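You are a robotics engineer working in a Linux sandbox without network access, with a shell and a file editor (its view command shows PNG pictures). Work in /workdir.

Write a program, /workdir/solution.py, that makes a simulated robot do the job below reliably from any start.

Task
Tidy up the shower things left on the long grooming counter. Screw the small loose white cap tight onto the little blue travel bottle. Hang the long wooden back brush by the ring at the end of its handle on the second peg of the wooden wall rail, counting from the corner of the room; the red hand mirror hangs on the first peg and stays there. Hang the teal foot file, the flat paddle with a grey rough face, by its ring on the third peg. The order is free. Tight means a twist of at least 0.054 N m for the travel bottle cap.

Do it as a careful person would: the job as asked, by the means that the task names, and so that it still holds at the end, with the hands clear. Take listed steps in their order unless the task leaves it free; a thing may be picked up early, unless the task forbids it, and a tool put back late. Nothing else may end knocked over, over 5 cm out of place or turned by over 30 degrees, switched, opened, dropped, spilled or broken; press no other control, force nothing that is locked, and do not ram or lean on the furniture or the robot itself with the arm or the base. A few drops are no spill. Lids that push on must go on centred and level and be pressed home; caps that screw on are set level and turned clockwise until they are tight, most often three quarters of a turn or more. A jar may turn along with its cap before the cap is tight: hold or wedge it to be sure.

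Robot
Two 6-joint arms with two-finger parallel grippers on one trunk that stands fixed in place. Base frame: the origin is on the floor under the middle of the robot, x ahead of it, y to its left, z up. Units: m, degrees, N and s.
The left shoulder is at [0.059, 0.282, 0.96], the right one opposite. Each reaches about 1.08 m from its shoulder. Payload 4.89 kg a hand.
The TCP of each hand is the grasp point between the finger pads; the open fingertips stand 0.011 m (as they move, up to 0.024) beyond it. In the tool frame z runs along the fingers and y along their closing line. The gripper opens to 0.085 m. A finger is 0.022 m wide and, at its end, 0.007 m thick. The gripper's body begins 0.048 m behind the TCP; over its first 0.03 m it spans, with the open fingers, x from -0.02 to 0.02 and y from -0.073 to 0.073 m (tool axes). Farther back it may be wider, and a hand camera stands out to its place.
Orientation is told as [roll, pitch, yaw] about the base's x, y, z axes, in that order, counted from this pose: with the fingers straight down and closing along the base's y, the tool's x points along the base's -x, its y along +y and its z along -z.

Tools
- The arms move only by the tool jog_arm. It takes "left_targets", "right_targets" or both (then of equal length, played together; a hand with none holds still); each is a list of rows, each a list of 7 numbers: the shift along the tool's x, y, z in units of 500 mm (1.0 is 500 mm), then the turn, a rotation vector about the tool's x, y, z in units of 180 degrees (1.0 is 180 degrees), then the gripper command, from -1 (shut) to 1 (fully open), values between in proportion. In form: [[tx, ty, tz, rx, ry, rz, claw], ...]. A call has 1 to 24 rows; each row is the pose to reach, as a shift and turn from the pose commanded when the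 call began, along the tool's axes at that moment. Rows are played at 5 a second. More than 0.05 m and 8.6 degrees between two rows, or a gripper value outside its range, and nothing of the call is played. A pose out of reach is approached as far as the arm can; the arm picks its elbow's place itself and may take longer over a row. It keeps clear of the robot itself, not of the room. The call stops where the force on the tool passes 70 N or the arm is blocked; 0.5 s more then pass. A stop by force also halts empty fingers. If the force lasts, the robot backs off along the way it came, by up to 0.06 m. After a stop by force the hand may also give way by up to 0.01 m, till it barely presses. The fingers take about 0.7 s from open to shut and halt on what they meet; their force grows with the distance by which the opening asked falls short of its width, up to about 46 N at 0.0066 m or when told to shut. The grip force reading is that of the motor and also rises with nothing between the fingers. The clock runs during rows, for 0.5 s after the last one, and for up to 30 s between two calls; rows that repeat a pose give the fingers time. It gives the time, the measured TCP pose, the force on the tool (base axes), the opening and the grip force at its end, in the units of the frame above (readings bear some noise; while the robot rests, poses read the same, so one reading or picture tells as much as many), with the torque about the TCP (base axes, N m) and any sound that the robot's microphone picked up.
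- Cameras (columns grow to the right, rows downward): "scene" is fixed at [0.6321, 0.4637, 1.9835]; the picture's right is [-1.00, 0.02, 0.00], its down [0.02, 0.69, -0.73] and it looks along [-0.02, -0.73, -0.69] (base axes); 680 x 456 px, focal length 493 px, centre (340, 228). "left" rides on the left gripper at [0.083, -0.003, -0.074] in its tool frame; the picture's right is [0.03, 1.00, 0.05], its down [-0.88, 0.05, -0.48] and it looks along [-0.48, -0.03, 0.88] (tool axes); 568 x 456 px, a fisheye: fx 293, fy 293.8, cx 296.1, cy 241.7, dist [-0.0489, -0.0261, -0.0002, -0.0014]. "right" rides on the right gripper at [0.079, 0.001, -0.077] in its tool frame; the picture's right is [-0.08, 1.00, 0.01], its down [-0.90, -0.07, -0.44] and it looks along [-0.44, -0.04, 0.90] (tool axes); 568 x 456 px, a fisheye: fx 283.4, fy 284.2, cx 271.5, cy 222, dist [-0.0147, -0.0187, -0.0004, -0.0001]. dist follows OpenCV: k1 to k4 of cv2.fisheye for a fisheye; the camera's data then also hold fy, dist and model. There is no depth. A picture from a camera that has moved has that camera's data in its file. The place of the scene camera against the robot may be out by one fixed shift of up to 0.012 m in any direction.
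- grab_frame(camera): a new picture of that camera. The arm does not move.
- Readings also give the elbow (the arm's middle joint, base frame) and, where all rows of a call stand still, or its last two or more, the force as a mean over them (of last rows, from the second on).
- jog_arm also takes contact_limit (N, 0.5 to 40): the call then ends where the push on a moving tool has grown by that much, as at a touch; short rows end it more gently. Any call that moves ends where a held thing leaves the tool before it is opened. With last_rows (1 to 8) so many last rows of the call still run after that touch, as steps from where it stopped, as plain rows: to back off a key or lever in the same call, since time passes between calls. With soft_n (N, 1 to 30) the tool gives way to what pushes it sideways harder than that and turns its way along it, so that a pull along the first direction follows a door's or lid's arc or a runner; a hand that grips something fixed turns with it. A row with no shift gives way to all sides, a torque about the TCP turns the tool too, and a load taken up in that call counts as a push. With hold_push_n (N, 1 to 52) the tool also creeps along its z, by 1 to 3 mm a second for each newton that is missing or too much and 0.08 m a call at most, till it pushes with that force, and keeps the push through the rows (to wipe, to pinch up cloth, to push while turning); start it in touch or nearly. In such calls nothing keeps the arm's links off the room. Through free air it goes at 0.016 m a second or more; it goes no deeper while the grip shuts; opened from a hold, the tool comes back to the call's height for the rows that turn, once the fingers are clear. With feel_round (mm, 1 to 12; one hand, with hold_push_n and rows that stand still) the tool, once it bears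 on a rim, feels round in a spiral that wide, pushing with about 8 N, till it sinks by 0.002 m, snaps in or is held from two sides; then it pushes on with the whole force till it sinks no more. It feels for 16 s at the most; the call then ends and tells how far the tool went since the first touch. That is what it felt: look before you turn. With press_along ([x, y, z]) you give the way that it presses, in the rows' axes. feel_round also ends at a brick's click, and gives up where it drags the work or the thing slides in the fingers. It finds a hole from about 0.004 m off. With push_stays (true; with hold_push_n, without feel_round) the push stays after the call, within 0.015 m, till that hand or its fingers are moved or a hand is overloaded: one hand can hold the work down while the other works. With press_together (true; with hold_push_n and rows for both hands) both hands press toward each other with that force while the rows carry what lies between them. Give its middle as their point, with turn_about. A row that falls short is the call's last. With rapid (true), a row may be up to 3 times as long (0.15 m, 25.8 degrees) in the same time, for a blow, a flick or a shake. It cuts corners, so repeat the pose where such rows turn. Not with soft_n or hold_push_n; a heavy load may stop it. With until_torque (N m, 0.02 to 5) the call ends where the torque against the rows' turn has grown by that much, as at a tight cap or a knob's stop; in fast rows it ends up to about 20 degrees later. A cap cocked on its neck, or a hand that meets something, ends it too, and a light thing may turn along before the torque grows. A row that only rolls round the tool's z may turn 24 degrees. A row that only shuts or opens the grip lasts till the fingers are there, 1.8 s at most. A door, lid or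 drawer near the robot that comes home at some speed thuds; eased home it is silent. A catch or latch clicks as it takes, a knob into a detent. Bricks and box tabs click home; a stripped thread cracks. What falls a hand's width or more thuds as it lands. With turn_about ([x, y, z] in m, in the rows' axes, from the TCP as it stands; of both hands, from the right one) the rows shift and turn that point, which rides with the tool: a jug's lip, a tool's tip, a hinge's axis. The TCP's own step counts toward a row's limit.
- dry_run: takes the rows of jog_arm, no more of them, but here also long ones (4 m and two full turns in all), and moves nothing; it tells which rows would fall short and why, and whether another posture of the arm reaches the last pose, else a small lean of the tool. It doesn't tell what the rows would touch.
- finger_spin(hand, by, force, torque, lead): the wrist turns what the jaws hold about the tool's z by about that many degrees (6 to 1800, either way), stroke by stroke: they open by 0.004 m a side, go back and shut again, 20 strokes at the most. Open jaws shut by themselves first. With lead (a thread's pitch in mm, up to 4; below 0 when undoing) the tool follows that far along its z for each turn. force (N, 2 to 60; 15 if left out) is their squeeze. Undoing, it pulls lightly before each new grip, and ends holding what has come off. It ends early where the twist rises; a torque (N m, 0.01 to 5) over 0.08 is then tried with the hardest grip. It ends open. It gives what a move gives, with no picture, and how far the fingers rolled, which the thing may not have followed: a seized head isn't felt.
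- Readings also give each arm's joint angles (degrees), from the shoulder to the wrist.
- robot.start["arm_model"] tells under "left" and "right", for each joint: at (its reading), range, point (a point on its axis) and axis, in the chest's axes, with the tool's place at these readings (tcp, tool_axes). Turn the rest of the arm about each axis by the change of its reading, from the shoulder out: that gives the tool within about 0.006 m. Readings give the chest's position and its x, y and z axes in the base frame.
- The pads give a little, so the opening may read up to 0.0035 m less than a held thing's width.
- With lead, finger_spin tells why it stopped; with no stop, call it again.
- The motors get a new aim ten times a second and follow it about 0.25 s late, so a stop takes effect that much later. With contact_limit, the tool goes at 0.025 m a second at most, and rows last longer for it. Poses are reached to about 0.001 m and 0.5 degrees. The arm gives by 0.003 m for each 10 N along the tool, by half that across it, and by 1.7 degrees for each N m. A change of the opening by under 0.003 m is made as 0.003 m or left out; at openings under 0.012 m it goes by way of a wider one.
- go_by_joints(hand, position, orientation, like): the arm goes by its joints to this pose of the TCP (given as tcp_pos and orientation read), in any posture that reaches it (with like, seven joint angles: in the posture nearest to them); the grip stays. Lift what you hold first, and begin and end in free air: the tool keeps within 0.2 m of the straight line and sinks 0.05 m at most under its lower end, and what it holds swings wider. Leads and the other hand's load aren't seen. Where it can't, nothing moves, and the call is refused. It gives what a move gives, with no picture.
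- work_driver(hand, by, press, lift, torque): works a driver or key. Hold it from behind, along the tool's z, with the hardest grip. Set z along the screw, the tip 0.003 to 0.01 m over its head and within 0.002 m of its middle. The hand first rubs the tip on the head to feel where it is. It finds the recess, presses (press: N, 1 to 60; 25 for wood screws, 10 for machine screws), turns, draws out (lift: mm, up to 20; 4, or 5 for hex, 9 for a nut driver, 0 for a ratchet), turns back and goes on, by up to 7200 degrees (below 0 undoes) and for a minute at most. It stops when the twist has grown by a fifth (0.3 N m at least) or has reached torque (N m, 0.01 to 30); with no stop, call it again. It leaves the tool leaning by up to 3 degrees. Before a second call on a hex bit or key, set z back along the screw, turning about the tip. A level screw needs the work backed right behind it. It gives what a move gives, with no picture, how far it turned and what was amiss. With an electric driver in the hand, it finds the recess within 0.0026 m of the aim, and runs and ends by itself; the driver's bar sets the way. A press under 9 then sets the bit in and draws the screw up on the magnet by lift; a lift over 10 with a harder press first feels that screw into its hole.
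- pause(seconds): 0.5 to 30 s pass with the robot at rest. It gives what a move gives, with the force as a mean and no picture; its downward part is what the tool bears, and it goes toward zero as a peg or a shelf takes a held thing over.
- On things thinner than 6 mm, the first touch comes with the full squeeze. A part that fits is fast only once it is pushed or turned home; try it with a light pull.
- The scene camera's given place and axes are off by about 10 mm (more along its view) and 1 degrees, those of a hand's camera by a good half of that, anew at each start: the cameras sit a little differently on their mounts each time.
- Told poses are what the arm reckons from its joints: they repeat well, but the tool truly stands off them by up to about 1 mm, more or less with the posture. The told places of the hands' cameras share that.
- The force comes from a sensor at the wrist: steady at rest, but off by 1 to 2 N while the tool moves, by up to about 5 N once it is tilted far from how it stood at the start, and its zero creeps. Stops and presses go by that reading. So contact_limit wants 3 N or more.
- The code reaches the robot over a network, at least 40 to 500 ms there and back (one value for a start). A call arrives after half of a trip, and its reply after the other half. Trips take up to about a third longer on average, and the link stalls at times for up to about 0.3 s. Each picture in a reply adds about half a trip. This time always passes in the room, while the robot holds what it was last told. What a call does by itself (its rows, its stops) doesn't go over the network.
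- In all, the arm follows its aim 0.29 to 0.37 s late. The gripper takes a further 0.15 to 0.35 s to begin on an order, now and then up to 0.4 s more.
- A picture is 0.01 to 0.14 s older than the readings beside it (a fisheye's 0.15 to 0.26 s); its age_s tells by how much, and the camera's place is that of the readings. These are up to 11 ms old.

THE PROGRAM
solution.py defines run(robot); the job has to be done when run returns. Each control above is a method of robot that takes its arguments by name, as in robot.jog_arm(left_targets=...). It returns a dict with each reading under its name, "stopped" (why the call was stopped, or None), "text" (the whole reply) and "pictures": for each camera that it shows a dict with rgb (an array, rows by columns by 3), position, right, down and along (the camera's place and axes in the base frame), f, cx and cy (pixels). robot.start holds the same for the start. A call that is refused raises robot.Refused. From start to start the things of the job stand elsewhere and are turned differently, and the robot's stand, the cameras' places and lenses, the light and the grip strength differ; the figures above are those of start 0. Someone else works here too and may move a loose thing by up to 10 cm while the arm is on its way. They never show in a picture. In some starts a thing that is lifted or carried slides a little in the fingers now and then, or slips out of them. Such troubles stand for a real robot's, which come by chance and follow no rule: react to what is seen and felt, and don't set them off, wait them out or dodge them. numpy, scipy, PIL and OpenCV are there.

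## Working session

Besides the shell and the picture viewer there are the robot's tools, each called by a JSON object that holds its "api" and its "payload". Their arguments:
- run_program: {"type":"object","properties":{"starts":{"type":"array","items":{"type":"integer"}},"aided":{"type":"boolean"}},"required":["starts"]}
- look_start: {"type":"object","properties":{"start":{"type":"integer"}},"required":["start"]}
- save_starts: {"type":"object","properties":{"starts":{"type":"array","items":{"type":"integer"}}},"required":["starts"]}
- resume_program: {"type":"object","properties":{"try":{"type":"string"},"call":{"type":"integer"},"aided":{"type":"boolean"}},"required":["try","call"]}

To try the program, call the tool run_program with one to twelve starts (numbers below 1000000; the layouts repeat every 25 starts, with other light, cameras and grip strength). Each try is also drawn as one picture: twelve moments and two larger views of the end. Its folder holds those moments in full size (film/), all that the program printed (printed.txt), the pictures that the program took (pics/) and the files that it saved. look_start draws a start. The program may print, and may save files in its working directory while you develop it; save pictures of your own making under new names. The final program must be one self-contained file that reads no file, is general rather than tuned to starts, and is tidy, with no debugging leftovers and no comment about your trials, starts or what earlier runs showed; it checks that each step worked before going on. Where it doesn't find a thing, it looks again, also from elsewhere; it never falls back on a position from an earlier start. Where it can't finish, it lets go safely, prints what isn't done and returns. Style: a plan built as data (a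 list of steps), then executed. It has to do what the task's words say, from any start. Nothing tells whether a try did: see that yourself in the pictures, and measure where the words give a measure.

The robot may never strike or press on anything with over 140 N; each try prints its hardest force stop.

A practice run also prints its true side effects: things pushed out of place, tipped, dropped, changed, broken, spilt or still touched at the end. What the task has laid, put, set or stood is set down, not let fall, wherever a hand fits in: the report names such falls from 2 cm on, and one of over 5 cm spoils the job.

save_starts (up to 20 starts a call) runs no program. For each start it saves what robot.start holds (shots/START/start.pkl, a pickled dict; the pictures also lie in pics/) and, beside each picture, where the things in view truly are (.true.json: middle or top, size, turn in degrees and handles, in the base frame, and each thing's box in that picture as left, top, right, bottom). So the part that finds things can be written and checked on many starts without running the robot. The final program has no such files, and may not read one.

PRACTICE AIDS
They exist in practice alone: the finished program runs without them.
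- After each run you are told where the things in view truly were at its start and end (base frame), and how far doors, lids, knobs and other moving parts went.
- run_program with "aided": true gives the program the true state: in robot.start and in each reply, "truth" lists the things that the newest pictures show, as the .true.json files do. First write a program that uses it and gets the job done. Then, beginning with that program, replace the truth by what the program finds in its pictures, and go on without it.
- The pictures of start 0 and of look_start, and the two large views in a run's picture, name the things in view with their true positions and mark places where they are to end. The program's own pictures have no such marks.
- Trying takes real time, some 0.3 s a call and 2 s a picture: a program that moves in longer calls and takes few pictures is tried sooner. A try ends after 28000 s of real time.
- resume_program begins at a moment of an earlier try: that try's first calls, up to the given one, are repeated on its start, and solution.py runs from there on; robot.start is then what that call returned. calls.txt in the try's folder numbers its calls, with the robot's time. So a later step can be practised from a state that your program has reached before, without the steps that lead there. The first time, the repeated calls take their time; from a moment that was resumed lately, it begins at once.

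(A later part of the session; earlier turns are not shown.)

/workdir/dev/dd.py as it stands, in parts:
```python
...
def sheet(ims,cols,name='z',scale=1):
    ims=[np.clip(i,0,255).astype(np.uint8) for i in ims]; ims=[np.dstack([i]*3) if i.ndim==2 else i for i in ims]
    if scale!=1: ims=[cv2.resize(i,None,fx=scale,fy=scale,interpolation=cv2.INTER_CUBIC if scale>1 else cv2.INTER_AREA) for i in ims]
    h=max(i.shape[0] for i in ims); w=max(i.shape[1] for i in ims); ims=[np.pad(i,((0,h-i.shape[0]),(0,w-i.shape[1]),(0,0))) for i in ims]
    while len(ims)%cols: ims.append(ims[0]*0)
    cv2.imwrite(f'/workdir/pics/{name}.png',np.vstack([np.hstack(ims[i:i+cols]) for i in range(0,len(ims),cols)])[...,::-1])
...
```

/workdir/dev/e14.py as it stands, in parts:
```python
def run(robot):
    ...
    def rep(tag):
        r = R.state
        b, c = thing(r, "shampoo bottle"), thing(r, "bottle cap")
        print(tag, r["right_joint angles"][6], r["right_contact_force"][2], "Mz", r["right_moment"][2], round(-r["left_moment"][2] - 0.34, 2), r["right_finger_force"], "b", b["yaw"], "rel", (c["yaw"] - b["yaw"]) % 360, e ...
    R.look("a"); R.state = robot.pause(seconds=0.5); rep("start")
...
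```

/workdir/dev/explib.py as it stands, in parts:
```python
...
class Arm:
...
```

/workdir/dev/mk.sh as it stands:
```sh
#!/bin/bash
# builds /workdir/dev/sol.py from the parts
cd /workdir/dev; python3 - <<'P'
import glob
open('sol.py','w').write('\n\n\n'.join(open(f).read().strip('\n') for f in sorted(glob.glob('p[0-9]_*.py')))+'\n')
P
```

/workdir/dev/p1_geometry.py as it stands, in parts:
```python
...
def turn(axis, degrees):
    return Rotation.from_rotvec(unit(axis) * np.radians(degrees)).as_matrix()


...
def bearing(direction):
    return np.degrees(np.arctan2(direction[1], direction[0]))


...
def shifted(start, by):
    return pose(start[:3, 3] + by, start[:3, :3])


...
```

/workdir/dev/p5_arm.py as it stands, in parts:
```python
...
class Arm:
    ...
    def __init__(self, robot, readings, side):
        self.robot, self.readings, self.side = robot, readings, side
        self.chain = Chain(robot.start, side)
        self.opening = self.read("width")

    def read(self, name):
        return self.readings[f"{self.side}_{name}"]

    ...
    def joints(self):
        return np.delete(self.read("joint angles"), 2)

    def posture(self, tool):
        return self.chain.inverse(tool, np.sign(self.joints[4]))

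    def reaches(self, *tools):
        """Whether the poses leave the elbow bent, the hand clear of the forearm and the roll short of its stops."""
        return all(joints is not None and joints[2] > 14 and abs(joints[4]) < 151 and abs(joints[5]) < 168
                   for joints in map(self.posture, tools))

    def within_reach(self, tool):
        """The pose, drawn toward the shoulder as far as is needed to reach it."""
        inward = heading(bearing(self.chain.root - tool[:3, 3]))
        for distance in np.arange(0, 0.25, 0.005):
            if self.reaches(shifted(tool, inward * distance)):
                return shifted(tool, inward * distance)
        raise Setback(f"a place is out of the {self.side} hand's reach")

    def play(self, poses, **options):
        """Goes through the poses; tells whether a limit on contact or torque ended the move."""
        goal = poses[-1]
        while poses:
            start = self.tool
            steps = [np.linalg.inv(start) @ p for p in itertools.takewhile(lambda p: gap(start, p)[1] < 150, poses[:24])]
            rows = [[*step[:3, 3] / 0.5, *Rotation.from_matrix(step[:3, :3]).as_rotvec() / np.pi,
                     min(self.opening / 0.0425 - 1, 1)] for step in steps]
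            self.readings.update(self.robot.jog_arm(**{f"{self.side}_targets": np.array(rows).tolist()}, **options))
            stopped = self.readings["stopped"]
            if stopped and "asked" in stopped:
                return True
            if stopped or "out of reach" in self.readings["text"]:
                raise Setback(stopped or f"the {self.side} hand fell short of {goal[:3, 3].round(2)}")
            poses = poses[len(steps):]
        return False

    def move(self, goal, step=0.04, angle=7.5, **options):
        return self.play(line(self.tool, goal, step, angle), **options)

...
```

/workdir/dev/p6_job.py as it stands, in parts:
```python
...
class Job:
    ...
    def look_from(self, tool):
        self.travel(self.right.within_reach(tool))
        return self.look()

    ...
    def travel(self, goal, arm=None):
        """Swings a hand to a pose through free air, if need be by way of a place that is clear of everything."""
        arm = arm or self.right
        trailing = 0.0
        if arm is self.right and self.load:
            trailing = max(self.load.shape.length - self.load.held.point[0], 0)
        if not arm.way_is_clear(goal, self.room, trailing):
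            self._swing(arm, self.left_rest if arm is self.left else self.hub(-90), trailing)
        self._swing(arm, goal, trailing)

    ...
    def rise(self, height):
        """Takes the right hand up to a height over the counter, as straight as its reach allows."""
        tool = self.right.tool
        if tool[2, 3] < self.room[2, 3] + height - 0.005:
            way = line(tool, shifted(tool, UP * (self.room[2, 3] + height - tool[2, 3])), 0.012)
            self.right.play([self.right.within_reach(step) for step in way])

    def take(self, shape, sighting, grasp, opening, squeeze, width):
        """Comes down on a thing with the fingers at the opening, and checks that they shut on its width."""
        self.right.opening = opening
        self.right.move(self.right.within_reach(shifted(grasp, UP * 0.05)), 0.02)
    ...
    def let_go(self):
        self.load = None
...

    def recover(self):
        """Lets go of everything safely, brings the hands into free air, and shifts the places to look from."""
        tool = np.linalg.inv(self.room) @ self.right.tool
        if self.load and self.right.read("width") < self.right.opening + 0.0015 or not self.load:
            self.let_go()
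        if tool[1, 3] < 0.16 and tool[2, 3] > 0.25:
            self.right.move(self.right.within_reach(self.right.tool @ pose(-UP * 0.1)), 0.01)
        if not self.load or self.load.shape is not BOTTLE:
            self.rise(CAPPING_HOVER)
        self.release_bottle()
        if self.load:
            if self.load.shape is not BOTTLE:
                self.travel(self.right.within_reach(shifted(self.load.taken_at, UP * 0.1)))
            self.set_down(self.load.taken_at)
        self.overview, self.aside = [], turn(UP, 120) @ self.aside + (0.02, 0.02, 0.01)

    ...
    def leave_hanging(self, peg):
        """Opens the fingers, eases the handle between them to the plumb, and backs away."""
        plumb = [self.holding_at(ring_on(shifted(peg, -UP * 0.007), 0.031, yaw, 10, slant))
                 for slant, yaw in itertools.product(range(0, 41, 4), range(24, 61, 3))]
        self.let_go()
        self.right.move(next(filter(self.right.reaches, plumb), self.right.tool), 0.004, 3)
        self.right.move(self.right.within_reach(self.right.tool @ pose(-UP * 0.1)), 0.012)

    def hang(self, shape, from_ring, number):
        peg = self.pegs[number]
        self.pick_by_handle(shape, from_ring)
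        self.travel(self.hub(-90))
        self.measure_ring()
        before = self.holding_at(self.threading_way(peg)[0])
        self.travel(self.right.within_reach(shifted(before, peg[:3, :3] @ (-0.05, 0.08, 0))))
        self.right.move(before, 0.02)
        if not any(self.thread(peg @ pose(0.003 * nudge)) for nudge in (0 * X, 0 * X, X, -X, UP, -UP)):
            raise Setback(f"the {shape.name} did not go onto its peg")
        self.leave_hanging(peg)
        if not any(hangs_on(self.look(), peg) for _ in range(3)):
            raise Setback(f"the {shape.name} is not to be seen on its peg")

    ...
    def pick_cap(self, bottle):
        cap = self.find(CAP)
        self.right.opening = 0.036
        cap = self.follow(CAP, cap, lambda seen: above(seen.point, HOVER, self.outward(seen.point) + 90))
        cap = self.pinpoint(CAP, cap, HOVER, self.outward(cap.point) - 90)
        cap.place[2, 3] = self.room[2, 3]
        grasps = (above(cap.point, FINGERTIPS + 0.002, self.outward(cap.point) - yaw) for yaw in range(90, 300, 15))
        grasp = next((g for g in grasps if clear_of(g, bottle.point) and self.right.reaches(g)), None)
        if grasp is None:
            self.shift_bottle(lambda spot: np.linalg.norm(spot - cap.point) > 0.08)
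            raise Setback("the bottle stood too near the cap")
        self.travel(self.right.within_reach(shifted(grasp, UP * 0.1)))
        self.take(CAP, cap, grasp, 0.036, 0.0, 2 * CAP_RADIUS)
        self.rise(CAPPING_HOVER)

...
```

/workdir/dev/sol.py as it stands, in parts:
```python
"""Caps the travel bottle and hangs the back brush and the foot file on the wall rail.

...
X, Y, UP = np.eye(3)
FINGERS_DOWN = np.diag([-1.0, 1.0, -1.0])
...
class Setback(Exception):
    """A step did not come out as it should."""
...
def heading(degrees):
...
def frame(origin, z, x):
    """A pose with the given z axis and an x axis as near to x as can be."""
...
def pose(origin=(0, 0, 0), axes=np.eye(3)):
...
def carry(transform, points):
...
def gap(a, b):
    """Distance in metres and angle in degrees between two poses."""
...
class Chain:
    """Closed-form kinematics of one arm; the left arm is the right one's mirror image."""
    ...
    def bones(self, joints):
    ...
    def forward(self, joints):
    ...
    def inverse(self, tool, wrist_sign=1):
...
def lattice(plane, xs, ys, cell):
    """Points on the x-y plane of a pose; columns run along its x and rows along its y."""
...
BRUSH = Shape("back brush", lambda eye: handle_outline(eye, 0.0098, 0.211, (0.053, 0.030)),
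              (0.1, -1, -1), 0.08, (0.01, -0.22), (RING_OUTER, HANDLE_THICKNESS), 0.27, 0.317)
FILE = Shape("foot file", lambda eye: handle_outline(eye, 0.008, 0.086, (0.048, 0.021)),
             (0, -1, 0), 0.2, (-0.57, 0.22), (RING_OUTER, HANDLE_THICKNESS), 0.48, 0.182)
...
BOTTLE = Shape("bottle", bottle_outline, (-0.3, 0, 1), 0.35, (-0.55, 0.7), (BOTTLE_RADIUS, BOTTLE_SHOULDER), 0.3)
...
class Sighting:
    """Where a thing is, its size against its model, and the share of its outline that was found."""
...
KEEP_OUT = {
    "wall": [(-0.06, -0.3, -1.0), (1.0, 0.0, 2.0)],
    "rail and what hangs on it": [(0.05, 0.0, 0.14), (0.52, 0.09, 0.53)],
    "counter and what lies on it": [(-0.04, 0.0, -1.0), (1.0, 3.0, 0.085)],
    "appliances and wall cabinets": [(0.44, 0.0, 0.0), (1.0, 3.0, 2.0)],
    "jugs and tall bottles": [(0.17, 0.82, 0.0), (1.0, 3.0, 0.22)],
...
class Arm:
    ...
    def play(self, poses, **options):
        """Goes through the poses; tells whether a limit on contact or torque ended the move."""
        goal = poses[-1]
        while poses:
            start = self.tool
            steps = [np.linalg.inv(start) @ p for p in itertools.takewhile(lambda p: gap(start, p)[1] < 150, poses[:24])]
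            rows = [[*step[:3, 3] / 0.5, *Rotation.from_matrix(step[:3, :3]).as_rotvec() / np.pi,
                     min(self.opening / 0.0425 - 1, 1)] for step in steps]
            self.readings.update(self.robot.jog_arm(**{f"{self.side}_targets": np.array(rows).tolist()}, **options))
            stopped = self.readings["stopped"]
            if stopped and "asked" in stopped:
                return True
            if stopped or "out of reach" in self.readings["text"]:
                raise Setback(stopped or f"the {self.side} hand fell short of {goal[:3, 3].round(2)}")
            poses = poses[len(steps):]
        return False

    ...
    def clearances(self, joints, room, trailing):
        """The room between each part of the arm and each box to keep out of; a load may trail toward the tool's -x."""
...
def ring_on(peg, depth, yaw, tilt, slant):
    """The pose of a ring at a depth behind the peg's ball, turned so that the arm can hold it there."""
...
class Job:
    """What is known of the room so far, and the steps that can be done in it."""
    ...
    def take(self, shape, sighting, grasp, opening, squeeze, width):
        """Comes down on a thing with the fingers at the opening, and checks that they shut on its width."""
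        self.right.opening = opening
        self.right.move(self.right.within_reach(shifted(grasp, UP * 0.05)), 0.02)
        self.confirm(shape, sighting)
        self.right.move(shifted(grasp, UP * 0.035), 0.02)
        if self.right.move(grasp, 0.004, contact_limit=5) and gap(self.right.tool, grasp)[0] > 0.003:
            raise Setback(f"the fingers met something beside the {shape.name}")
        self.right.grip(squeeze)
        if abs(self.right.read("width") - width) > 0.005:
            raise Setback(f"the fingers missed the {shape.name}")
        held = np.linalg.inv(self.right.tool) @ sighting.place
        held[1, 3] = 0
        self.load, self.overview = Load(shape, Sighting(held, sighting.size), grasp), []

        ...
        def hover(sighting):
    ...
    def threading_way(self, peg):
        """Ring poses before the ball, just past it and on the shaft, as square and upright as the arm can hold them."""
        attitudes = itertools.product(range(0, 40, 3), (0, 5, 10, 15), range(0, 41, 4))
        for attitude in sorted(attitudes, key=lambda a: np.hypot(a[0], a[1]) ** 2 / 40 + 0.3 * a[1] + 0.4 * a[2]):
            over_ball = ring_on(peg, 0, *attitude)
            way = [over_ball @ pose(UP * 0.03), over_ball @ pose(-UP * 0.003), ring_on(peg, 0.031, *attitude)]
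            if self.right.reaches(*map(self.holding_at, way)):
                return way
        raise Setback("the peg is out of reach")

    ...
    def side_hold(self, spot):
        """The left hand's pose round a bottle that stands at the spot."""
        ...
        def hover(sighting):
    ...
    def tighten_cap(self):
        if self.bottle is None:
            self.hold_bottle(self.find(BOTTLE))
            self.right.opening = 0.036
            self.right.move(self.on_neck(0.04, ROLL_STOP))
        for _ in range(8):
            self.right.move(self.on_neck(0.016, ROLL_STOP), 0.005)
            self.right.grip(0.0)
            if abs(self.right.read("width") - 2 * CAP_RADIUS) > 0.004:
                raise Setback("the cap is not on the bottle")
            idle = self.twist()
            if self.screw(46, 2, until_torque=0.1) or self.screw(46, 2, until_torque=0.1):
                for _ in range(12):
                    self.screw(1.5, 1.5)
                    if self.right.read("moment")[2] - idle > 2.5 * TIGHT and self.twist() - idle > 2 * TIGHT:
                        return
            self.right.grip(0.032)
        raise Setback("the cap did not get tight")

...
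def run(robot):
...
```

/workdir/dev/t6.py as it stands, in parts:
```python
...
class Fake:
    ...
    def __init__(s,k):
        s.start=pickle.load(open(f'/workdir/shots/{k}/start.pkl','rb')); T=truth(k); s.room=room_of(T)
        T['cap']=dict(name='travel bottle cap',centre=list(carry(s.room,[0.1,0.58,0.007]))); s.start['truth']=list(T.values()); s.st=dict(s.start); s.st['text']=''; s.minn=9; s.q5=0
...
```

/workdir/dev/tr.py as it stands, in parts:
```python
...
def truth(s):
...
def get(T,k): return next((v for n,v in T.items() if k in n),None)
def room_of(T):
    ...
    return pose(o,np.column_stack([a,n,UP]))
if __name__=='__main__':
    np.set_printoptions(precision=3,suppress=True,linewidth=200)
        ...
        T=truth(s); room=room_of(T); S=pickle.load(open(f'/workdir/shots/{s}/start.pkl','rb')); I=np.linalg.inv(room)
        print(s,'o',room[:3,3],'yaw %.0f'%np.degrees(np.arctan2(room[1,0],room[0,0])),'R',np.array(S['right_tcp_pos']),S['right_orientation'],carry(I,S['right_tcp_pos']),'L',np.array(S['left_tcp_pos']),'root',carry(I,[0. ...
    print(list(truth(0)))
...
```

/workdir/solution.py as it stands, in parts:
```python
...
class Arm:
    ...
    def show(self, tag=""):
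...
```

```bash
cd /workdir/dev; cat > fake.py <<'E'
# kinematic test of sol.py with a fake robot and true sightings
import sys,pickle,numpy as np, sol as M
from sol import *
import tr
np.set_printoptions(precision=3,suppress=True,linewidth=200)
class Fake:
    class Refused(Exception): pass
    def __init__(s,k,mod=None):
        s.start=pickle.load(open(f'/workdir/shots/{k}/start.pkl','rb')); T=tr.truth(k); s.room=tr.room_of(T); s.st=dict(s.start); s.st['text']=''
        z0=s.room[2,3]; s.at={}
        for sh,key in ((BRUSH,'back brush'),(FILE,'foot file'),(BOTTLE,'shampoo bottle')):
            t=tr.get(T,key); c=np.array(t['centre']); c[2]=z0; u=-heading(t['yaw'])
            s.at[sh.name]=frame(c+u*(t['size'][0]/2-0.018)+UP*0.0045,UP,u) if sh.length else pose(c)
        s.at['cap']=pose(carry(s.room,(0.085,0.565,0))); s.ch={d:Chain(s.start,d) for d in ('left','right')}; s.worst={}; s.held=None; s.q5=0; s.apart=9; s.calls=0
        if mod: mod(s)
    def tool(s,d): return pose(s.st[d+'_tcp_pos'],Rotation.from_euler('xyz',s.st[d+'_orientation'],degrees=True).as_matrix()@FINGERS_DOWN)
    def put(s,d,T,q):
        s.st[d+'_tcp_pos']=T[:3,3]; s.st[d+'_orientation']=Rotation.from_matrix(T[:3,:3]@FINGERS_DOWN.T).as_euler('xyz',degrees=True); s.st[d+'_joint angles']=np.insert(q,2,0)
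    def pts(s,d):
        b=s.ch[d].bones(np.delete(s.st[d+'_joint angles'],2)); P=[b[0]+0.138*b[4],b[1]+0.138*b[4],b[1],b[2],b[2]+0.134*b[4],b[3],b[3]+0.12*b[5]]
        return np.vstack([np.linspace(p,q,5) for p,q in zip(P,P[1:])])
    def jog_arm(s,**kw):
        s.st['stopped']=None; s.calls+=1
        for d in ('left','right'):
            if d+'_targets' not in kw: continue
            rows=kw[d+'_targets']; T0=last=s.tool(d); assert 1<=len(rows)<=24
            if kw.get('contact_limit')==3 or kw.get('contact_limit')==4 and rows[-1][2]<0 or 'until_torque' in kw:
                rows=rows[:max(1,int(len(rows)*0.4))]; s.st['stopped']='asked'
            for r in rows:
                T=T0@pose(np.array(r[:3])*0.5,Rotation.from_rotvec(np.array(r[3:6])*np.pi).as_matrix()); q0=np.delete(s.st[d+'_joint angles'],2); q=s.ch[d].inverse(T,np.sign(q0[4]))
                g=gap(last,T); assert g[0]<0.048 and g[1]<8.3 and -1<=r[6]<=1,(g,r); last=T
                assert q is not None and np.abs(q-q0).max()<35,(q,q0)
                s.put(d,T,q); s.q5=max(s.q5,abs(q[4])); s.apart=min(s.apart,np.linalg.norm(s.pts('left')[:,None]-s.pts('right'),axis=2).min())
                c=getattr(s.job,d).clearances(q,s.room,0)[:6]
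                for i,n in enumerate(KEEP_OUT): s.worst[n[:4]]=round(float(min(s.worst.get(n[:4],9),c[:,i].min())),3)
            w=(rows[-1][6]+1)*0.0425
            if d=='right' and s.held: s.at[s.held[0]]=T@s.held[1]
            if d=='right': s.held=None
            for n,W in (('back brush',0.02),('foot file',0.017),('cap',0.0207),('bottle',0.03)):
                p=carry(np.linalg.inv(s.at[n]),T[:3,3])
                if w<W and ((abs(p[1])<0.01 and -0.11<p[0]<0 and abs(p[2])<0.03) if n[1] in 'ao' and ' ' in n else np.hypot(*p[:2])<0.015 and p[2]<(0.075 if n=='bottle' else 0.035)):
                    w=W
                    if d=='right': s.held=n,np.linalg.inv(T)@s.at[n]
            if not s.held: s.at['bottle']=pose([*s.at['bottle'][:2,3],s.room[2,3]])
            s.st[d+'_width']=w; s.st['t']+=0.2*len(rows)+0.9; s.st['right_moment']=[0,0,0.2 if len(rows)==1 and rows[0][5]>0.003 else 0]
        return dict(s.st)
    def go_by_joints(s,hand,position,orientation,like):
        q=np.delete(like,2); s.put(hand,s.ch[hand].forward(q),q); return dict(s.st)
    def pause(s,seconds): s.st['t']+=seconds+0.9; return dict(s.st)
    def grab_frame(s,camera): s.st['t']+=0.6; return s.start
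def trial(k,mod=None,verbose=True):
    F=Fake(k,mod); out=[]
    M.View=lambda *a:None; M.counter_height=lambda *a:0; M.find_room=lambda *a:F.room.copy()
    class Cal:
        def __init__(s,r): s.mount=np.zeros(6); s.height=r[2,3]
        add=solve=lambda *a:None
    M.Calibration=Cal
    M.find_on_counter=lambda v,sh,room,near=None:Sighting(F.at[sh.name].copy(),1,1)
    M.fit=M.best_fit=lambda v,sh,*a:Sighting(F.at[sh.name].copy(),1,1)
    M.find_rail=lambda *a:np.array([0.275,0.015,0.481]); M.hangs_on=lambda *a:True
    M.find_pegs=lambda *a:{2:F.room@pose((0.33,0.0825,0.481)),3:F.room@pose((0.2205,0.0825,0.481))}
    def bare(v,room):
        P=lattice(room,(0,0.42),(0.1,0.9),0.004); L=carry(np.linalg.inv(room),P); d=np.minimum(L[...,0],0.26-L[...,0])
        for n,T in F.at.items():
            for x in np.arange(0,{'back brush':0.3,'foot file':0.17}.get(n,0)+0.001,0.02): d=np.minimum(d,np.linalg.norm(P-carry(T,-X*x),axis=2)-0.02)
        return P,d
    M.bare_spots=bare
    class J(Job):
        def __init__(s,r): super().__init__(r); F.job=s
        def threading_way(s,peg):
            w=super().threading_way(peg); s.att=ATT[-1]; return w
        def leave_hanging(s,peg):
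            T=s.right.tool; super().leave_hanging(peg); out.append(f'{s.att} turn {gap(T,s.right.tool)[1]:.0f}')
        def carry_bottle(s,to): out.append('carry %.3f'%np.linalg.norm(to-F.at['bottle'][:3,3])); super().carry_bottle(to)
    ATT=[]
    M.ring_on=lambda peg,d,*a:(ATT.append(a),ring_on(peg,d,*a))[1]
    M.Job=J; M.print=lambda *a:out.append(' '.join(a))
    M.run(F)
    if verbose: print(k,'t %.0f'%F.st['t'],F.calls,'q5 %.0f apart %.2f'%(F.q5,F.apart),list(F.worst.values()),out)
    return F,out
if __name__=='__main__':
    for k in map(int,sys.argv[1:]) if sys.argv[1:] else range(14): trial(k)
E
time python3 fake.py
```

```text
0 t 847 237 q5 157 apart 0.03 [0.055, -0.0, 0.007, 0.158, 0.086] ["hang the back brush: a place is out of the right hand's reach", "hang the back brush: a place is out of the right hand's reach", "hang the back brush: a place is out of the right hand's reach", "hang the back brush: a place is out of the right hand's reach", "hang the foot file: a place is out of the right hand's reach", "hang the foot file: a place is out of the right hand's reach", "hang the foot file: a place is out of the right hand's reach", "hang the foot file: a place is out of the right hand's reach", 'carry 0.119', 'carry 0.119', 'Not done: hang the back brush, hang the foot file']
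1 t 854 241 q5 157 apart 0.01 [0.041, -0.02, -0.023, 0.167, 0.187] ["hang the back brush: a place is out of the right hand's reach", "hang the back brush: a place is out of the right hand's reach", "hang the back brush: a place is out of the right hand's reach", "hang the back brush: a place is out of the right hand's reach", "hang the foot file: a place is out of the right hand's reach", "hang the foot file: a place is out of the right hand's reach", "hang the foot file: a place is out of the right hand's reach", "hang the foot file: a place is out of the right hand's reach", 'carry 0.319', 'carry 0.319', 'Not done: hang the back brush, hang the foot file']
2 t 710 184 q5 128 apart 0.35 [0.119, 0.051, 0.12, 0.153, 0.261] ["hang the back brush: a place is out of the right hand's reach", "hang the back brush: a place is out of the right hand's reach", "hang the back brush: a place is out of the right hand's reach", "hang the back brush: a place is out of the right hand's reach", "hang the foot file: a place is out of the right hand's reach", "hang the foot file: a place is out of the right hand's reach", "hang the foot file: a place is out of the right hand's reach", "hang the foot file: a place is out of the right hand's reach", 'put the cap on: there is no bare place on the counter', 'put the cap on: there is no bare place on the counter', 'put the cap on: there is no bare place on the counter', 'put the cap on: there is no bare place on the counter', 'Not done: hang the back brush, hang the foot file, put the cap on, tighten the cap, let go of the bottle']
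3 t 864 242 q5 156 apart 0.01 [0.042, -0.018, -0.024, 0.125, 0.209] ["hang the back brush: a place is out of the right hand's reach", "hang the back brush: a place is out of the right hand's reach", "hang the back brush: a place is out of the right hand's reach", "hang the back brush: a place is out of the right hand's reach", "hang the foot file: a place is out of the right hand's reach", "hang the foot file: a place is out of the right hand's reach", "hang the foot file: a place is out of the right hand's reach", "hang the foot file: a place is out of the right hand's reach", 'carry 0.166', 'carry 0.166', 'Not done: hang the back brush, hang the foot file']
4 t 850 241 q5 157 apart 0.01 [0.049, -0.009, -0.024, 0.104, 0.165] ["hang the back brush: a place is out of the right hand's reach", "hang the back brush: a place is out of the right hand's reach", "hang the back brush: a place is out of the right hand's reach", "hang the back brush: a place is out of the right hand's reach", "hang the foot file: a place is out of the right hand's reach", "hang the foot file: a place is out of the right hand's reach", "hang the foot file: a place is out of the right hand's reach", "hang the foot file: a place is out of the right hand's reach", 'carry 0.263', 'carry 0.263', 'Not done: hang the back brush, hang the foot file']
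5 t 680 185 q5 157 apart 0.03 [0.045, -0.013, 0.019, 0.172, 0.166] ['(36, 15, 0) turn 5', "hang the foot file: a place is out of the right hand's reach", "hang the foot file: a place is out of the right hand's reach", "hang the foot file: a place is out of the right hand's reach", "hang the foot file: a place is out of the right hand's reach", 'carry 0.232', 'carry 0.232', 'Not done: hang the foot file']
6 t 866 244 q5 157 apart 0.01 [0.046, -0.015, -0.024, 0.159, 0.121] ["hang the back brush: a place is out of the right hand's reach", "hang the back brush: a place is out of the right hand's reach", "hang the back brush: a place is out of the right hand's reach", "hang the back brush: a place is out of the right hand's reach", "hang the foot file: a place is out of the right hand's reach", "hang the foot file: a place is out of the right hand's reach", "hang the foot file: a place is out of the right hand's reach", "hang the foot file: a place is out of the right hand's reach", 'carry 0.346', 'carry 0.346', 'Not done: hang the back brush, hang the foot file']
7 t 780 225 q5 157 apart 0.02 [0.056, -0.001, -0.024, 0.152, 0.087] ["hang the back brush: a place is out of the right hand's reach", "hang the back brush: a place is out of the right hand's reach", "hang the back brush: a place is out of the right hand's reach", "hang the back brush: a place is out of the right hand's reach", "hang the foot file: a place is out of the right hand's reach", "hang the foot file: a place is out of the right hand's reach", "hang the foot file: a place is out of the right hand's reach", "hang the foot file: a place is out of the right hand's reach", 'carry 0.061', 'carry 0.061', 'Not done: hang the back brush, hang the foot file']
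8 t 860 241 q5 158 apart 0.01 [0.037, -0.025, -0.014, 0.169, 0.131] ["hang the back brush: a place is out of the right hand's reach", "hang the back brush: a place is out of the right hand's reach", "hang the back brush: a place is out of the right hand's reach", "hang the back brush: a place is out of the right hand's reach", "hang the foot file: a place is out of the right hand's reach", "hang the foot file: a place is out of the right hand's reach", "hang the foot file: a place is out of the right hand's reach", "hang the foot file: a place is out of the right hand's reach", 'carry 0.188', 'carry 0.188', 'Not done: hang the back brush, hang the foot file']
9 t 873 247 q5 158 apart 0.01 [0.046, -0.013, -0.024, 0.155, 0.128] ["hang the back brush: a place is out of the right hand's reach", "hang the back brush: a place is out of the right hand's reach", "hang the back brush: a place is out of the right hand's reach", "hang the back brush: a place is out of the right hand's reach", "hang the foot file: a place is out of the right hand's reach", "hang the foot file: a place is out of the right hand's reach", "hang the foot file: a place is out of the right hand's reach", "hang the foot file: a place is out of the right hand's reach", 'carry 0.428', 'carry 0.428', 'Not done: hang the back brush, hang the foot file']Traceback (most recent call last):
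  File "/workdir/dev/fake.py", line 82, in <module>
    for k in map(int,sys.argv[1:]) if sys.argv[1:] else range(14): trial(k)
                                                                   ~~~~~^^^
  File "/workdir/dev/fake.py", line 78, in trial
    M.run(F)
    ~~~~~^^^
  File "/workdir/dev/sol.py", line 1250, in run
    if attempt(job, step.name, step.action, *step.arguments):
       ~~~~~~~^^^^^^^^^^^^^^^^^^^^^^^^^^^^^^^^^^^^^^^^^^^^^^
  File "/workdir/dev/sol.py", line 1239, in attempt
    action(job, *arguments)
    ~~~~~~^^^^^^^^^^^^^^^^^
  File "/workdir/dev/sol.py", line 1171, in put_cap_on
    self.hold_bottle(bottle)
    ~~~~~~~~~~~~~~~~^^^^^^^^
  File "/workdir/dev/sol.py", line 1120, in hold_bottle
    self.travel(self.side_hold(bottle.point + UP * 0.07) @ pose(-UP * 0.12), self.left)
    ~~~~~~~~~~~^^^^^^^^^^^^^^^^^^^^^^^^^^^^^^^^^^^^^^^^^^^^^^^^^^^^^^^^^^^^^^^^^^^^^^^^
  File "/workdir/dev/sol.py", line 853, in travel
    if not arm.way_is_clear(goal, self.room, trailing):
           ~~~~~~~~~~~~~~~~^^^^^^^^^^^^^^^^^^^^^^^^^^^
  File "/workdir/dev/sol.py", line 728, in way_is_clear
    for joints in self.postures_to(self.posture(goal), 25)])
                  ~~~~~~~~~~~~~~~~^^^^^^^^^^^^^^^^^^^^^^^^
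  File "/workdir/dev/sol.py", line 693, in postures_to
    return np.linspace(self.joints if start is None else start, joints, count)
           ~~~~~~~~~~~^^^^^^^^^^^^^^^^^^^^^^^^^^^^^^^^^^^^^^^^^^^^^^^^^^^^^^^^
    delta = np.subtract(stop, start, dtype=type(dt))
TypeError: unsupported operand type(s) for -: 'NoneType' and 'float'

real	1m6.065s
user	1m4.888s
sys	0m0.110s
```

```bash
cd /workdir/dev; python3 - <<'E'
s=open('p5_arm.py').read()
s=s.replace('''        self.opening = self.read("width")
''','''        self.shoulder = self.chain.root @ self.chain.flip
        self.opening = self.read("width")
''')
a=s.index("    def within_reach"); b=s.index("    def play")
s=s[:a]+'''    def within_reach(self, tool):
        """The pose, drawn toward the shoulder and turned about the vertical as far as is needed to reach it."""
        inward = heading(bearing(self.shoulder - tool[:3, 3]))
        for back, yaw in sorted(itertools.product(range(40), range(-8, 9)), key=lambda change: np.hypot(*change)):
            near = pose(tool[:3, 3] + inward * 0.005 * back, turn(UP, 3 * yaw) @ tool[:3, :3])
            if self.reaches(near):
                return near
        raise Setback(f"a place is out of the {self.side} hand's reach")

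'''+s[b:]
open('p5_arm.py','w').write(s)
s=open('p6_job.py').read()
s=s.replace(".chain.root",".shoulder")
s=s.replace('''        self.travel(self.right.within_reach(tool))
''','''        self.travel(tool)
''')
s=s.replace('''        """Swings a hand to a pose through free air, if need be by way of a place that is clear of everything."""
        arm = arm or self.right
        trailing = 0.0
''','''        """Swings a hand through free air to a pose, or as near to it as the arm reaches."""
        arm = arm or self.right
        goal, trailing = arm.within_reach(goal), 0.0
''')
import re
s=s.replace("self.travel(self.right.within_reach(shifted(self.load.taken_at, UP * 0.1)))","self.travel(shifted(self.load.taken_at, UP * 0.1))")
s=s.replace("self.travel(self.right.within_reach(shifted(before, peg[:3, :3] @ (-0.05, 0.08, 0))))","self.travel(shifted(before, peg[:3, :3] @ (-0.05, 0.08, 0)))")
s=s.replace("self.travel(self.right.within_reach(shifted(grasp, UP * 0.1)))","self.travel(shifted(grasp, UP * 0.1))")
open('p6_job.py','w').write(s)
E
./mk.sh; sed -i "s/list(F.worst.values()),out)/list(F.worst.values()),list(dict.fromkeys(out)))/" fake.py; time python3 fake.py
```

```text
0 t 344 97 q5 149 apart 0.18 [0.055, -0.003, -0.024, 0.158, 0.067] ['(27, 10, 0) turn 3', 'All done.']
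1 t 343 97 q5 151 apart 0.16 [0.041, -0.006, 0.049, 0.167, 0.213] ['(30, 15, 0) turn 8', 'All done.']Traceback (most recent call last):
  File "/workdir/dev/fake.py", line 82, in <module>
    for k in map(int,sys.argv[1:]) if sys.argv[1:] else range(14): trial(k)
                                                                   ~~~~~^^^
  File "/workdir/dev/fake.py", line 78, in trial
    M.run(F)
    ~~~~~^^^
  File "/workdir/dev/sol.py", line 1252, in run
    if attempt(job, step.name, step.action, *step.arguments):
       ~~~~~~~^^^^^^^^^^^^^^^^^^^^^^^^^^^^^^^^^^^^^^^^^^^^^^
  File "/workdir/dev/sol.py", line 1241, in attempt
    action(job, *arguments)
    ~~~~~~^^^^^^^^^^^^^^^^^
  File "/workdir/dev/sol.py", line 1053, in hang
    self.leave_hanging(peg)
    ~~~~~~~~~~~~~~~~~~^^^^^
  File "/workdir/dev/fake.py", line 73, in leave_hanging
    T=s.right.tool; super().leave_hanging(peg); out.append(f'{s.att} turn {gap(T,s.right.tool)[1]:.0f}')
                    ~~~~~~~~~~~~~~~~~~~~~^^^^^
  File "/workdir/dev/sol.py", line 1040, in leave_hanging
    self.right.move(next(filter(self.right.reaches, plumb), self.right.tool), 0.004, 3)
    ~~~~~~~~~~~~~~~^^^^^^^^^^^^^^^^^^^^^^^^^^^^^^^^^^^^^^^^^^^^^^^^^^^^^^^^^^^^^^^^^^^^
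  File "/workdir/dev/sol.py", line 687, in move
    return self.play(line(self.tool, goal, step, angle), **options)
           ~~~~~~~~~^^^^^^^^^^^^^^^^^^^^^^^^^^^^^^^^^^^^^^^^^^^^^^^
  File "/workdir/dev/sol.py", line 677, in play
    self.readings.update(self.robot.jog_arm(**{f"{self.side}_targets": np.array(rows).tolist()}, **options))
                         ~~~~~~~~~~~~~~~~~~^^^^^^^^^^^^^^^^^^^^^^^^^^^^^^^^^^^^^^^^^^^^^^^^^^^^^^^^^^^^^^^^
  File "/workdir/dev/fake.py", line 32, in jog_arm
    assert q is not None and np.abs(q-q0).max()<35,(q,q0)
           ^^^^^^^^^^^^^^^^^^^^^^^^^^^^^^^^^^^^^^^
AssertionError: (None, array([ -63.56 ,    1.954,  111.028,  186.202,  124.642, -174.292]))

real	0m5.716s
user	0m5.794s
sys	0m0.059s
```

```bash
cd /workdir/dev; python3 - <<'E'
s=open('p5_arm.py').read()
a=s.index("        return all(joints is not None"); b=s.index("    def within_reach")
s=s[:a]+'''        postures = [self.posture(tool) for tool in tools]
        return all(joints is not None and joints[2] > 14 and abs(joints[4]) < 151 and abs(joints[5]) < 168
                   and np.abs(joints - postures[0]).max() < 90 for joints in postures)

'''+s[b:]
open('p5_arm.py','w').write(s)
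s=open('p6_job.py').read()
a=s.index("        plumb = ["); b=s.index("        self.right.move(self.right.within_reach(self.right.tool @ pose(-UP * 0.1)), 0.012)")
s=s[:a]+'''        tool = self.right.tool
        ring = tool @ self.load.held.place
        pivot, slant = pose(ring[:3, 3], peg[:3, :3]), np.degrees(np.arcsin(ring[:3, 0] @ peg[:3, 0]))
        eased = (pivot @ pose(axes=turn(UP, yaw) @ turn(Y, -slant * share)) @ np.linalg.inv(pivot) @ tool
                 for share, yaw in itertools.product(np.linspace(1, 0, 11), (0, 4, 8)))
        self.let_go()
        self.right.move(next(filter(self.right.reaches, eased), tool), 0.004, 3)
'''+s[b:]
open('p6_job.py','w').write(s)
E
./mk.sh; sed -i "s/out.append(f'{s.att} turn/out.append(f'{len(out)}{s.att} turn/" fake.py; time python3 fake.py
```

```text
0 t 344 97 q5 149 apart 0.18 [0.055, -0.004, -0.024, 0.158, 0.067] ['0(27, 10, 0) turn 5', '1(27, 10, 0) turn 5', 'All done.']
1 t 342 96 q5 151 apart 0.16 [0.041, -0.006, 0.049, 0.167, 0.213] ['0(30, 15, 0) turn 8', '1(30, 15, 0) turn 8', 'All done.']
2 t 342 95 q5 151 apart 0.18 [0.119, 0.04, 0.076, 0.132, 0.213] ['0(18, 10, 0) turn 4', '1(15, 10, 0) turn 4', 'All done.']
3 t 442 128 q5 150 apart 0.09 [0.042, -0.012, -0.024, 0.127, 0.078] ['0(30, 15, 0) turn 8', '1(30, 15, 0) turn 8', 'carry 0.066', 'All done.']
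4 t 442 128 q5 151 apart 0.04 [0.049, -0.012, -0.024, 0.104, 0.114] ['0(30, 10, 0) turn 6', '1(30, 10, 0) turn 6', 'carry 0.060', 'All done.']
5 t 348 96 q5 149 apart 0.18 [0.045, -0.01, 0.059, 0.172, 0.207] ['0(36, 15, 0) turn 9', '1(30, 10, 0) turn 6', 'All done.']
6 t 344 97 q5 150 apart 0.17 [0.046, -0.001, 0.026, 0.159, 0.211] ['0(30, 15, 0) turn 8', '1(30, 15, 0) turn 8', 'All done.']
7 t 331 93 q5 151 apart 0.18 [0.056, -0.004, -0.024, 0.17, 0.049] ['0(27, 10, 0) turn 5', '1(27, 10, 0) turn 5', 'All done.']
8 t 344 98 q5 151 apart 0.18 [0.037, -0.015, 0.073, 0.169, 0.148] ['0(33, 10, 4) turn 10', '1(33, 10, 0) turn 6', 'All done.']
9 t 344 97 q5 151 apart 0.13 [0.046, 0.001, 0.02, 0.163, 0.197] ['0(30, 10, 0) turn 6', '1(30, 10, 8) turn 13', 'All done.']
10 t 341 95 q5 151 apart 0.18 [0.057, -0.003, -0.022, 0.17, 0.087] ['0(27, 10, 0) turn 5', '1(27, 10, 0) turn 5', 'All done.']
11 t 349 100 q5 151 apart 0.07 [0.038, -0.011, -0.024, 0.087, 0.049] ['0(33, 10, 4) turn 10', '1(33, 15, 0) turn 9', 'All done.']
12 t 350 101 q5 150 apart 0.18 [0.048, -0.017, 0.05, 0.17, 0.174] ['0(39, 15, 0) turn 9', '1(30, 10, 0) turn 5', 'All done.']
13 t 341 95 q5 150 apart 0.18 [0.067, 0.013, -0.024, 0.158, 0.031] ['0(30, 15, 0) turn 7', '1(21, 10, 0) turn 5', 'All done.']
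real	0m34.636s
user	0m34.693s
sys	0m0.048s
```

```bash
cd /workdir/dev; cat > t17.py <<'E'
from fake import *
for k in (5,8,12,13,11,9):
    F=Fake(k); A=Arm(F,F.st,'right')
    for a,far in ((0.33,0.08),(0.33,0.095),(0.2205,0.06)):
        peg=F.room@pose((a,0.0825,0.481)); held=frame((far,0,0.02),-UP,X); out=[]
        for sl in range(0,41,8):
            best=None
            for y,t in sorted(itertools.product(range(0,50,1),range(-10,31,2)),key=lambda a:np.hypot(*a)):
                o=ring_on(peg,0,y,t,sl); way=[o@pose(UP*0.03),ring_on(peg,0.031,y,t,sl)]
                if A.reaches(*[w@np.linalg.inv(held) for w in way]): best=(y,t); break
            out.append((sl,best))
        print(k,a,far,out)
E
python3 t17.py
```

```text
5 0.33 0.08 [(0, (34, 12)), (8, (33, 10)), (16, (34, 12)), (24, (30, -8)), (32, (28, -8)), (40, (28, -8))]
5 0.33 0.095 [(0, (33, 10)), (8, (31, 10)), (16, (29, 10)), (24, (28, -8)), (32, (27, -10)), (40, (27, -10))]
5 0.2205 0.06 [(0, (28, -10)), (8, (28, -10)), (16, (28, -10)), (24, (28, -10)), (32, (28, -10)), (40, (28, -10))]
8 0.33 0.08 [(0, (33, 8)), (8, (31, 12)), (16, (32, -8)), (24, (31, -10)), (32, (31, -10)), (40, (31, -10))]
8 0.33 0.095 [(0, (32, 10)), (8, (32, 10)), (16, (31, -10)), (24, (31, -10)), (32, (31, -10)), (40, (31, -10))]
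8 0.2205 0.06 [(0, (16, 28)), (8, (19, 26)), (16, (23, 22)), (24, (25, 20)), (32, (27, 16)), (40, (28, 14))]
12 0.33 0.08 [(0, (37, 12)), (8, (36, 12)), (16, (38, -10)), (24, (33, -8)), (32, (30, -8)), (40, (28, -8))]
12 0.33 0.095 [(0, (35, 14)), (8, (34, 12)), (16, (33, 12)), (24, (31, -8)), (32, (27, -8)), (40, (26, -10))]
12 0.2205 0.06 [(0, (27, -8)), (8, (27, -8)), (16, (27, -8)), (24, (27, -8)), (32, (27, -8)), (40, (27, -8))]
13 0.33 0.08 [(0, (29, 14)), (8, (29, 14)), (16, (30, -8)), (24, (26, -6)), (32, (23, -4)), (40, (20, -10))]
13 0.33 0.095 [(0, (27, 14)), (8, (26, 12)), (16, (27, -6)), (24, (23, -4)), (32, (20, -8)), (40, (19, -10))]
13 0.2205 0.06 [(0, (20, -8)), (8, (19, -10)), (16, (20, -6)), (24, (20, -6)), (32, (18, -10)), (40, (18, -10))]
11 0.33 0.08 [(0, (10, 30)), (8, (13, 28)), (16, (15, 26)), (24, (18, 24)), (32, (20, 22)), (40, (24, 18))]
11 0.33 0.095 [(0, (9, 30)), (8, (12, 28)), (16, (15, 26)), (24, (18, 24)), (32, (20, 22)), (40, (22, 20))]
11 0.2205 0.06 [(0, (0, 30)), (8, (10, 28)), (16, (6, 28)), (24, (7, 28)), (32, (12, 26)), (40, (16, 24))]
9 0.33 0.08 [(0, (29, -10)), (8, (12, 28)), (16, (15, 26)), (24, (18, 24)), (32, (20, 22)), (40, (22, 20))]
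9 0.33 0.095 [(0, (29, -8)), (8, (11, 28)), (16, (15, 26)), (24, (18, 24)), (32, (20, 22)), (40, (22, 20))]
9 0.2205 0.06 [(0, (0, 30)), (8, (10, 28)), (16, (8, 28)), (24, (9, 28)), (32, (17, 24)), (40, (17, 24))]
```

```bash
cd /workdir/dev; python3 - <<'E'
s=open('p6_job.py').read()
s=s.replace("itertools.product(range(0, 40, 3), (0, 5, 10, 15), range(0, 41, 4))","itertools.product(np.arange(0, 41, 1.5), range(-8, 13, 4), range(0, 41, 8))")
s=s.replace("np.hypot(a[0], a[1]) ** 2 / 40 + 0.3 * a[1] + 0.4 * a[2]","np.hypot(*a[:2]) ** 2 / 40 + 0.3 * abs(a[1] - 2) + 0.5 * a[2]")
s=s.replace('''        self.travel(self.side_hold(bottle.point + UP * 0.07) @ pose(-UP * 0.12), self.left)
''','''        self.travel(hover(bottle))
        self.travel(self.side_hold(bottle.point + UP * 0.07) @ pose(-UP * 0.12), self.left)
''')
open('p6_job.py','w').write(s)
E
cat > wrap.py <<'E'


# ---------------- development logging ----------------
import pickle, sys, time, traceback
_run = run


class _Proxy:
    def __init__(s, robot):
        s.r, s.start, s.Refused, s.n, s.log, s.job, s.last = robot, robot.start, robot.Refused, 0, open("log.txt", "w"), None, {}

    def w(s, *a):
        print(*a, file=s.log, flush=True)

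    def local(s, p):
        return np.round(np.array(p) * 1000, 1).tolist()

    def __getattr__(s, name):
        def call(**kw):
            r = getattr(s.r, name)(**kw)
            s.n += 1
            who = [f.name for f in traceback.extract_stack()[:-1]]
            who = [n for n in who[who.index("attempt") + 1 if "attempt" in who else 0:] if n not in ("play", "move", "swing", "_swing", "<genexpr>", "traced_call", "rest", "look_from", "look")]
            who = ">".join(who[-3:])
            if name == "grab_frame":
                pic = dict(r["pictures"][kw["camera"]]); pic["rgb"] = cv2.imencode(".png", np.ascontiguousarray(pic["rgb"]))[1]
                j = s.job
                pickle.dump(dict(pic=pic, tool=j.right.tool, truth=r.get("truth"), room=j.room, mount=j.calibration.mount if j.calibration else None, who=who, pegs=j.pegs, held=j.load and j.load.held.place), open(f"p{s.n:03d}.pkl", "wb"))
                s.w(s.n, "PIC", who)
            elif name != "pause" or "twist" in who:
                d = "left" if "left_targets" in kw or kw.get("hand") == "left" else "right"
                text = " | ".join(l for l in r["text"].split("\n") if not l.startswith(("left_", "right_", "chest", "t:")))
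                s.w(s.n, r["t"], who, d[0], {k: v for k, v in kw.items() if np.isscalar(v)} or "", s.local(r[d + "_tcp_pos"]), "q6", r[d + "_joint angles"][6], "F", r[d + "_contact_force"], "Mz", r[d + "_moment"][2], "w", r[d + "_width"], r[d + "_finger_force"], text.replace("; the commanded pose is now the measured one", "")[:200])
            for t in r.get("truth") or []:
                if any(k in t["name"] for k in ("back brush", "foot file", "travel")):
                    now = (t["centre"], t.get("yaw"), t.get("tilt"))
                    if s.last.get(t["name"]) != now:
                        s.last[t["name"]] = now
                        tool = pose(r["right_tcp_pos"], Rotation.from_euler("xyz", r["right_orientation"], degrees=True).as_matrix() @ FINGERS_DOWN) if "t" in r else s.job.right.tool
                        s.w("      TRUE", t["name"][-9:], s.local(now[0]), now[1:], "in hand", s.local(carry(np.linalg.inv(tool), now[0])))
            r.pop("truth", None)
            return r
        return call


def run(robot):
    global print
    P = _Proxy(robot)
    init = Job.__init__
    def hooked(self, robot):
        P.job = self
        init(self, robot)
    Job.__init__ = hooked
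    def trace(name, only=None):
        f = globals()[name]
        def traced_call(*a, **k):
            t = time.process_time(); r = f(*a, **k)
            if only is None or sys._getframe(1).f_code.co_name in only:
                if isinstance(r, Sighting):
                    P.w("   =", name, a[1].name, P.local(r.point), "yaw %.1f size %.3f support %.2f" % (bearing(r.place[:3, 0]), r.size, r.support), "in hand", P.local(carry(np.linalg.inv(P.job.right.tool), r.point)), "%.1fs" % (time.process_time() - t))
                else:
                    P.w("   =", name, {k: P.local(v[:3, 3]) for k, v in r.items()} if isinstance(r, dict) else np.round(r, 4).tolist() if isinstance(r, np.ndarray) else r)
            return r
        globals()[name] = traced_call
    for name in ("find_on_counter", "best_fit", "find_pegs", "find_rail", "hangs_on", "counter_height"):
        trace(name)
    trace("fit", ("confirm",))
    real = print
    def both(*a, **k):
        real(*a, **k)
        if "file" not in k: real("!!!!", *a, file=P.log, flush=True)
    print = both
    _run(P)
E
cat >> dd.py <<'E'
def lp(run,n):
    import glob
    d=pickle.load(open(glob.glob(f'/workdir/runs/{run}/p{int(n):03d}.pkl')[0],'rb')); d['pic']['rgb']=cv2.imdecode(d['pic']['rgb'],1); return d
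E
cat > show.py <<'E'
import sys; from dd import *
# usage: show.py cols scale run:n[,n..] ...
ims=[]
for a in sys.argv[3:]:
    run,ns=a.split(':')
    for n in ns.split(','):
        d=lp(run,n); im=d['pic']['rgb'].copy(); cv2.putText(im,f'{run[-7:]} {n}',(3,18),0,0.7,(255,255,0),2); ims.append(im)
sheet(ims,int(sys.argv[1]),scale=float(sys.argv[2]))
E
./mk.sh; python3 fake.py 3 4 9 11 12; cat sol.py wrap.py > ../solution.py
```

```text
3 t 454 132 q5 151 apart 0.18 [0.042, -0.016, -0.024, 0.127, 0.078] ['0(np.float64(31.5), 8, 0) turn 5', '1(np.float64(30.0), -8, 0) turn 5', 'carry 0.066', 'All done.']
4 t 443 129 q5 151 apart 0.18 [0.049, -0.012, -0.024, 0.104, 0.114] ['0(np.float64(28.5), 12, 0) turn 6', '1(np.float64(28.5), 12, 0) turn 6', 'carry 0.060', 'All done.']
9 t 344 98 q5 151 apart 0.18 [0.046, 0.001, 0.02, 0.163, 0.197] ['0(np.float64(30.0), 12, 0) turn 7', '1(np.float64(30.0), 12, 0) turn 7', 'All done.']
11 t 350 102 q5 150 apart 0.18 [0.038, -0.011, -0.024, 0.087, 0.049] ['0(np.float64(33.0), 12, 0) turn 7', '1(np.float64(34.5), 12, 0) turn 7', 'All done.']
12 t 570 163 q5 151 apart 0.18 [0.048, -0.01, 0.05, 0.17, 0.174] ['hang the back brush: the right arm has no clear way', '4(np.float64(27.0), -8, 0) turn 5', 'Not done: hang the back brush']
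```

```bash
cd /workdir/dev; sed -i 's/itertools.product(np.arange(0, 41, 1.5), range(-8, 13, 4), range(0, 41, 8))/itertools.product(np.arange(0, 46, 1.5), range(0, 13, 4), range(0, 41, 8))/; s/0.3 \* abs(a\[1\] - 2)/0.3 * a[1]/' p6_job.py; ./mk.sh; sed -i "s/ATT.append(a)/ATT.append(tuple(map(float,a)))/" fake.py; python3 fake.py 5 8 12; cat sol.py wrap.py > ../solution.py
```

```text
5 t 349 97 q5 150 apart 0.18 [0.045, -0.012, 0.059, 0.172, 0.207] ['0(36.0, 12.0, 0.0) turn 7', '1(28.5, 12.0, 0.0) turn 6', 'All done.']
8 t 344 99 q5 151 apart 0.18 [0.037, -0.021, 0.073, 0.169, 0.148] ['0(33.0, 12.0, 0.0) turn 8', '1(33.0, 8.0, 0.0) turn 5', 'All done.']
12 t 555 156 q5 150 apart 0.18 [0.048, -0.01, 0.05, 0.17, 0.174] ['hang the back brush: the peg is out of reach', '4(28.5, 8.0, 0.0) turn 5', 'Not done: hang the back brush']
```

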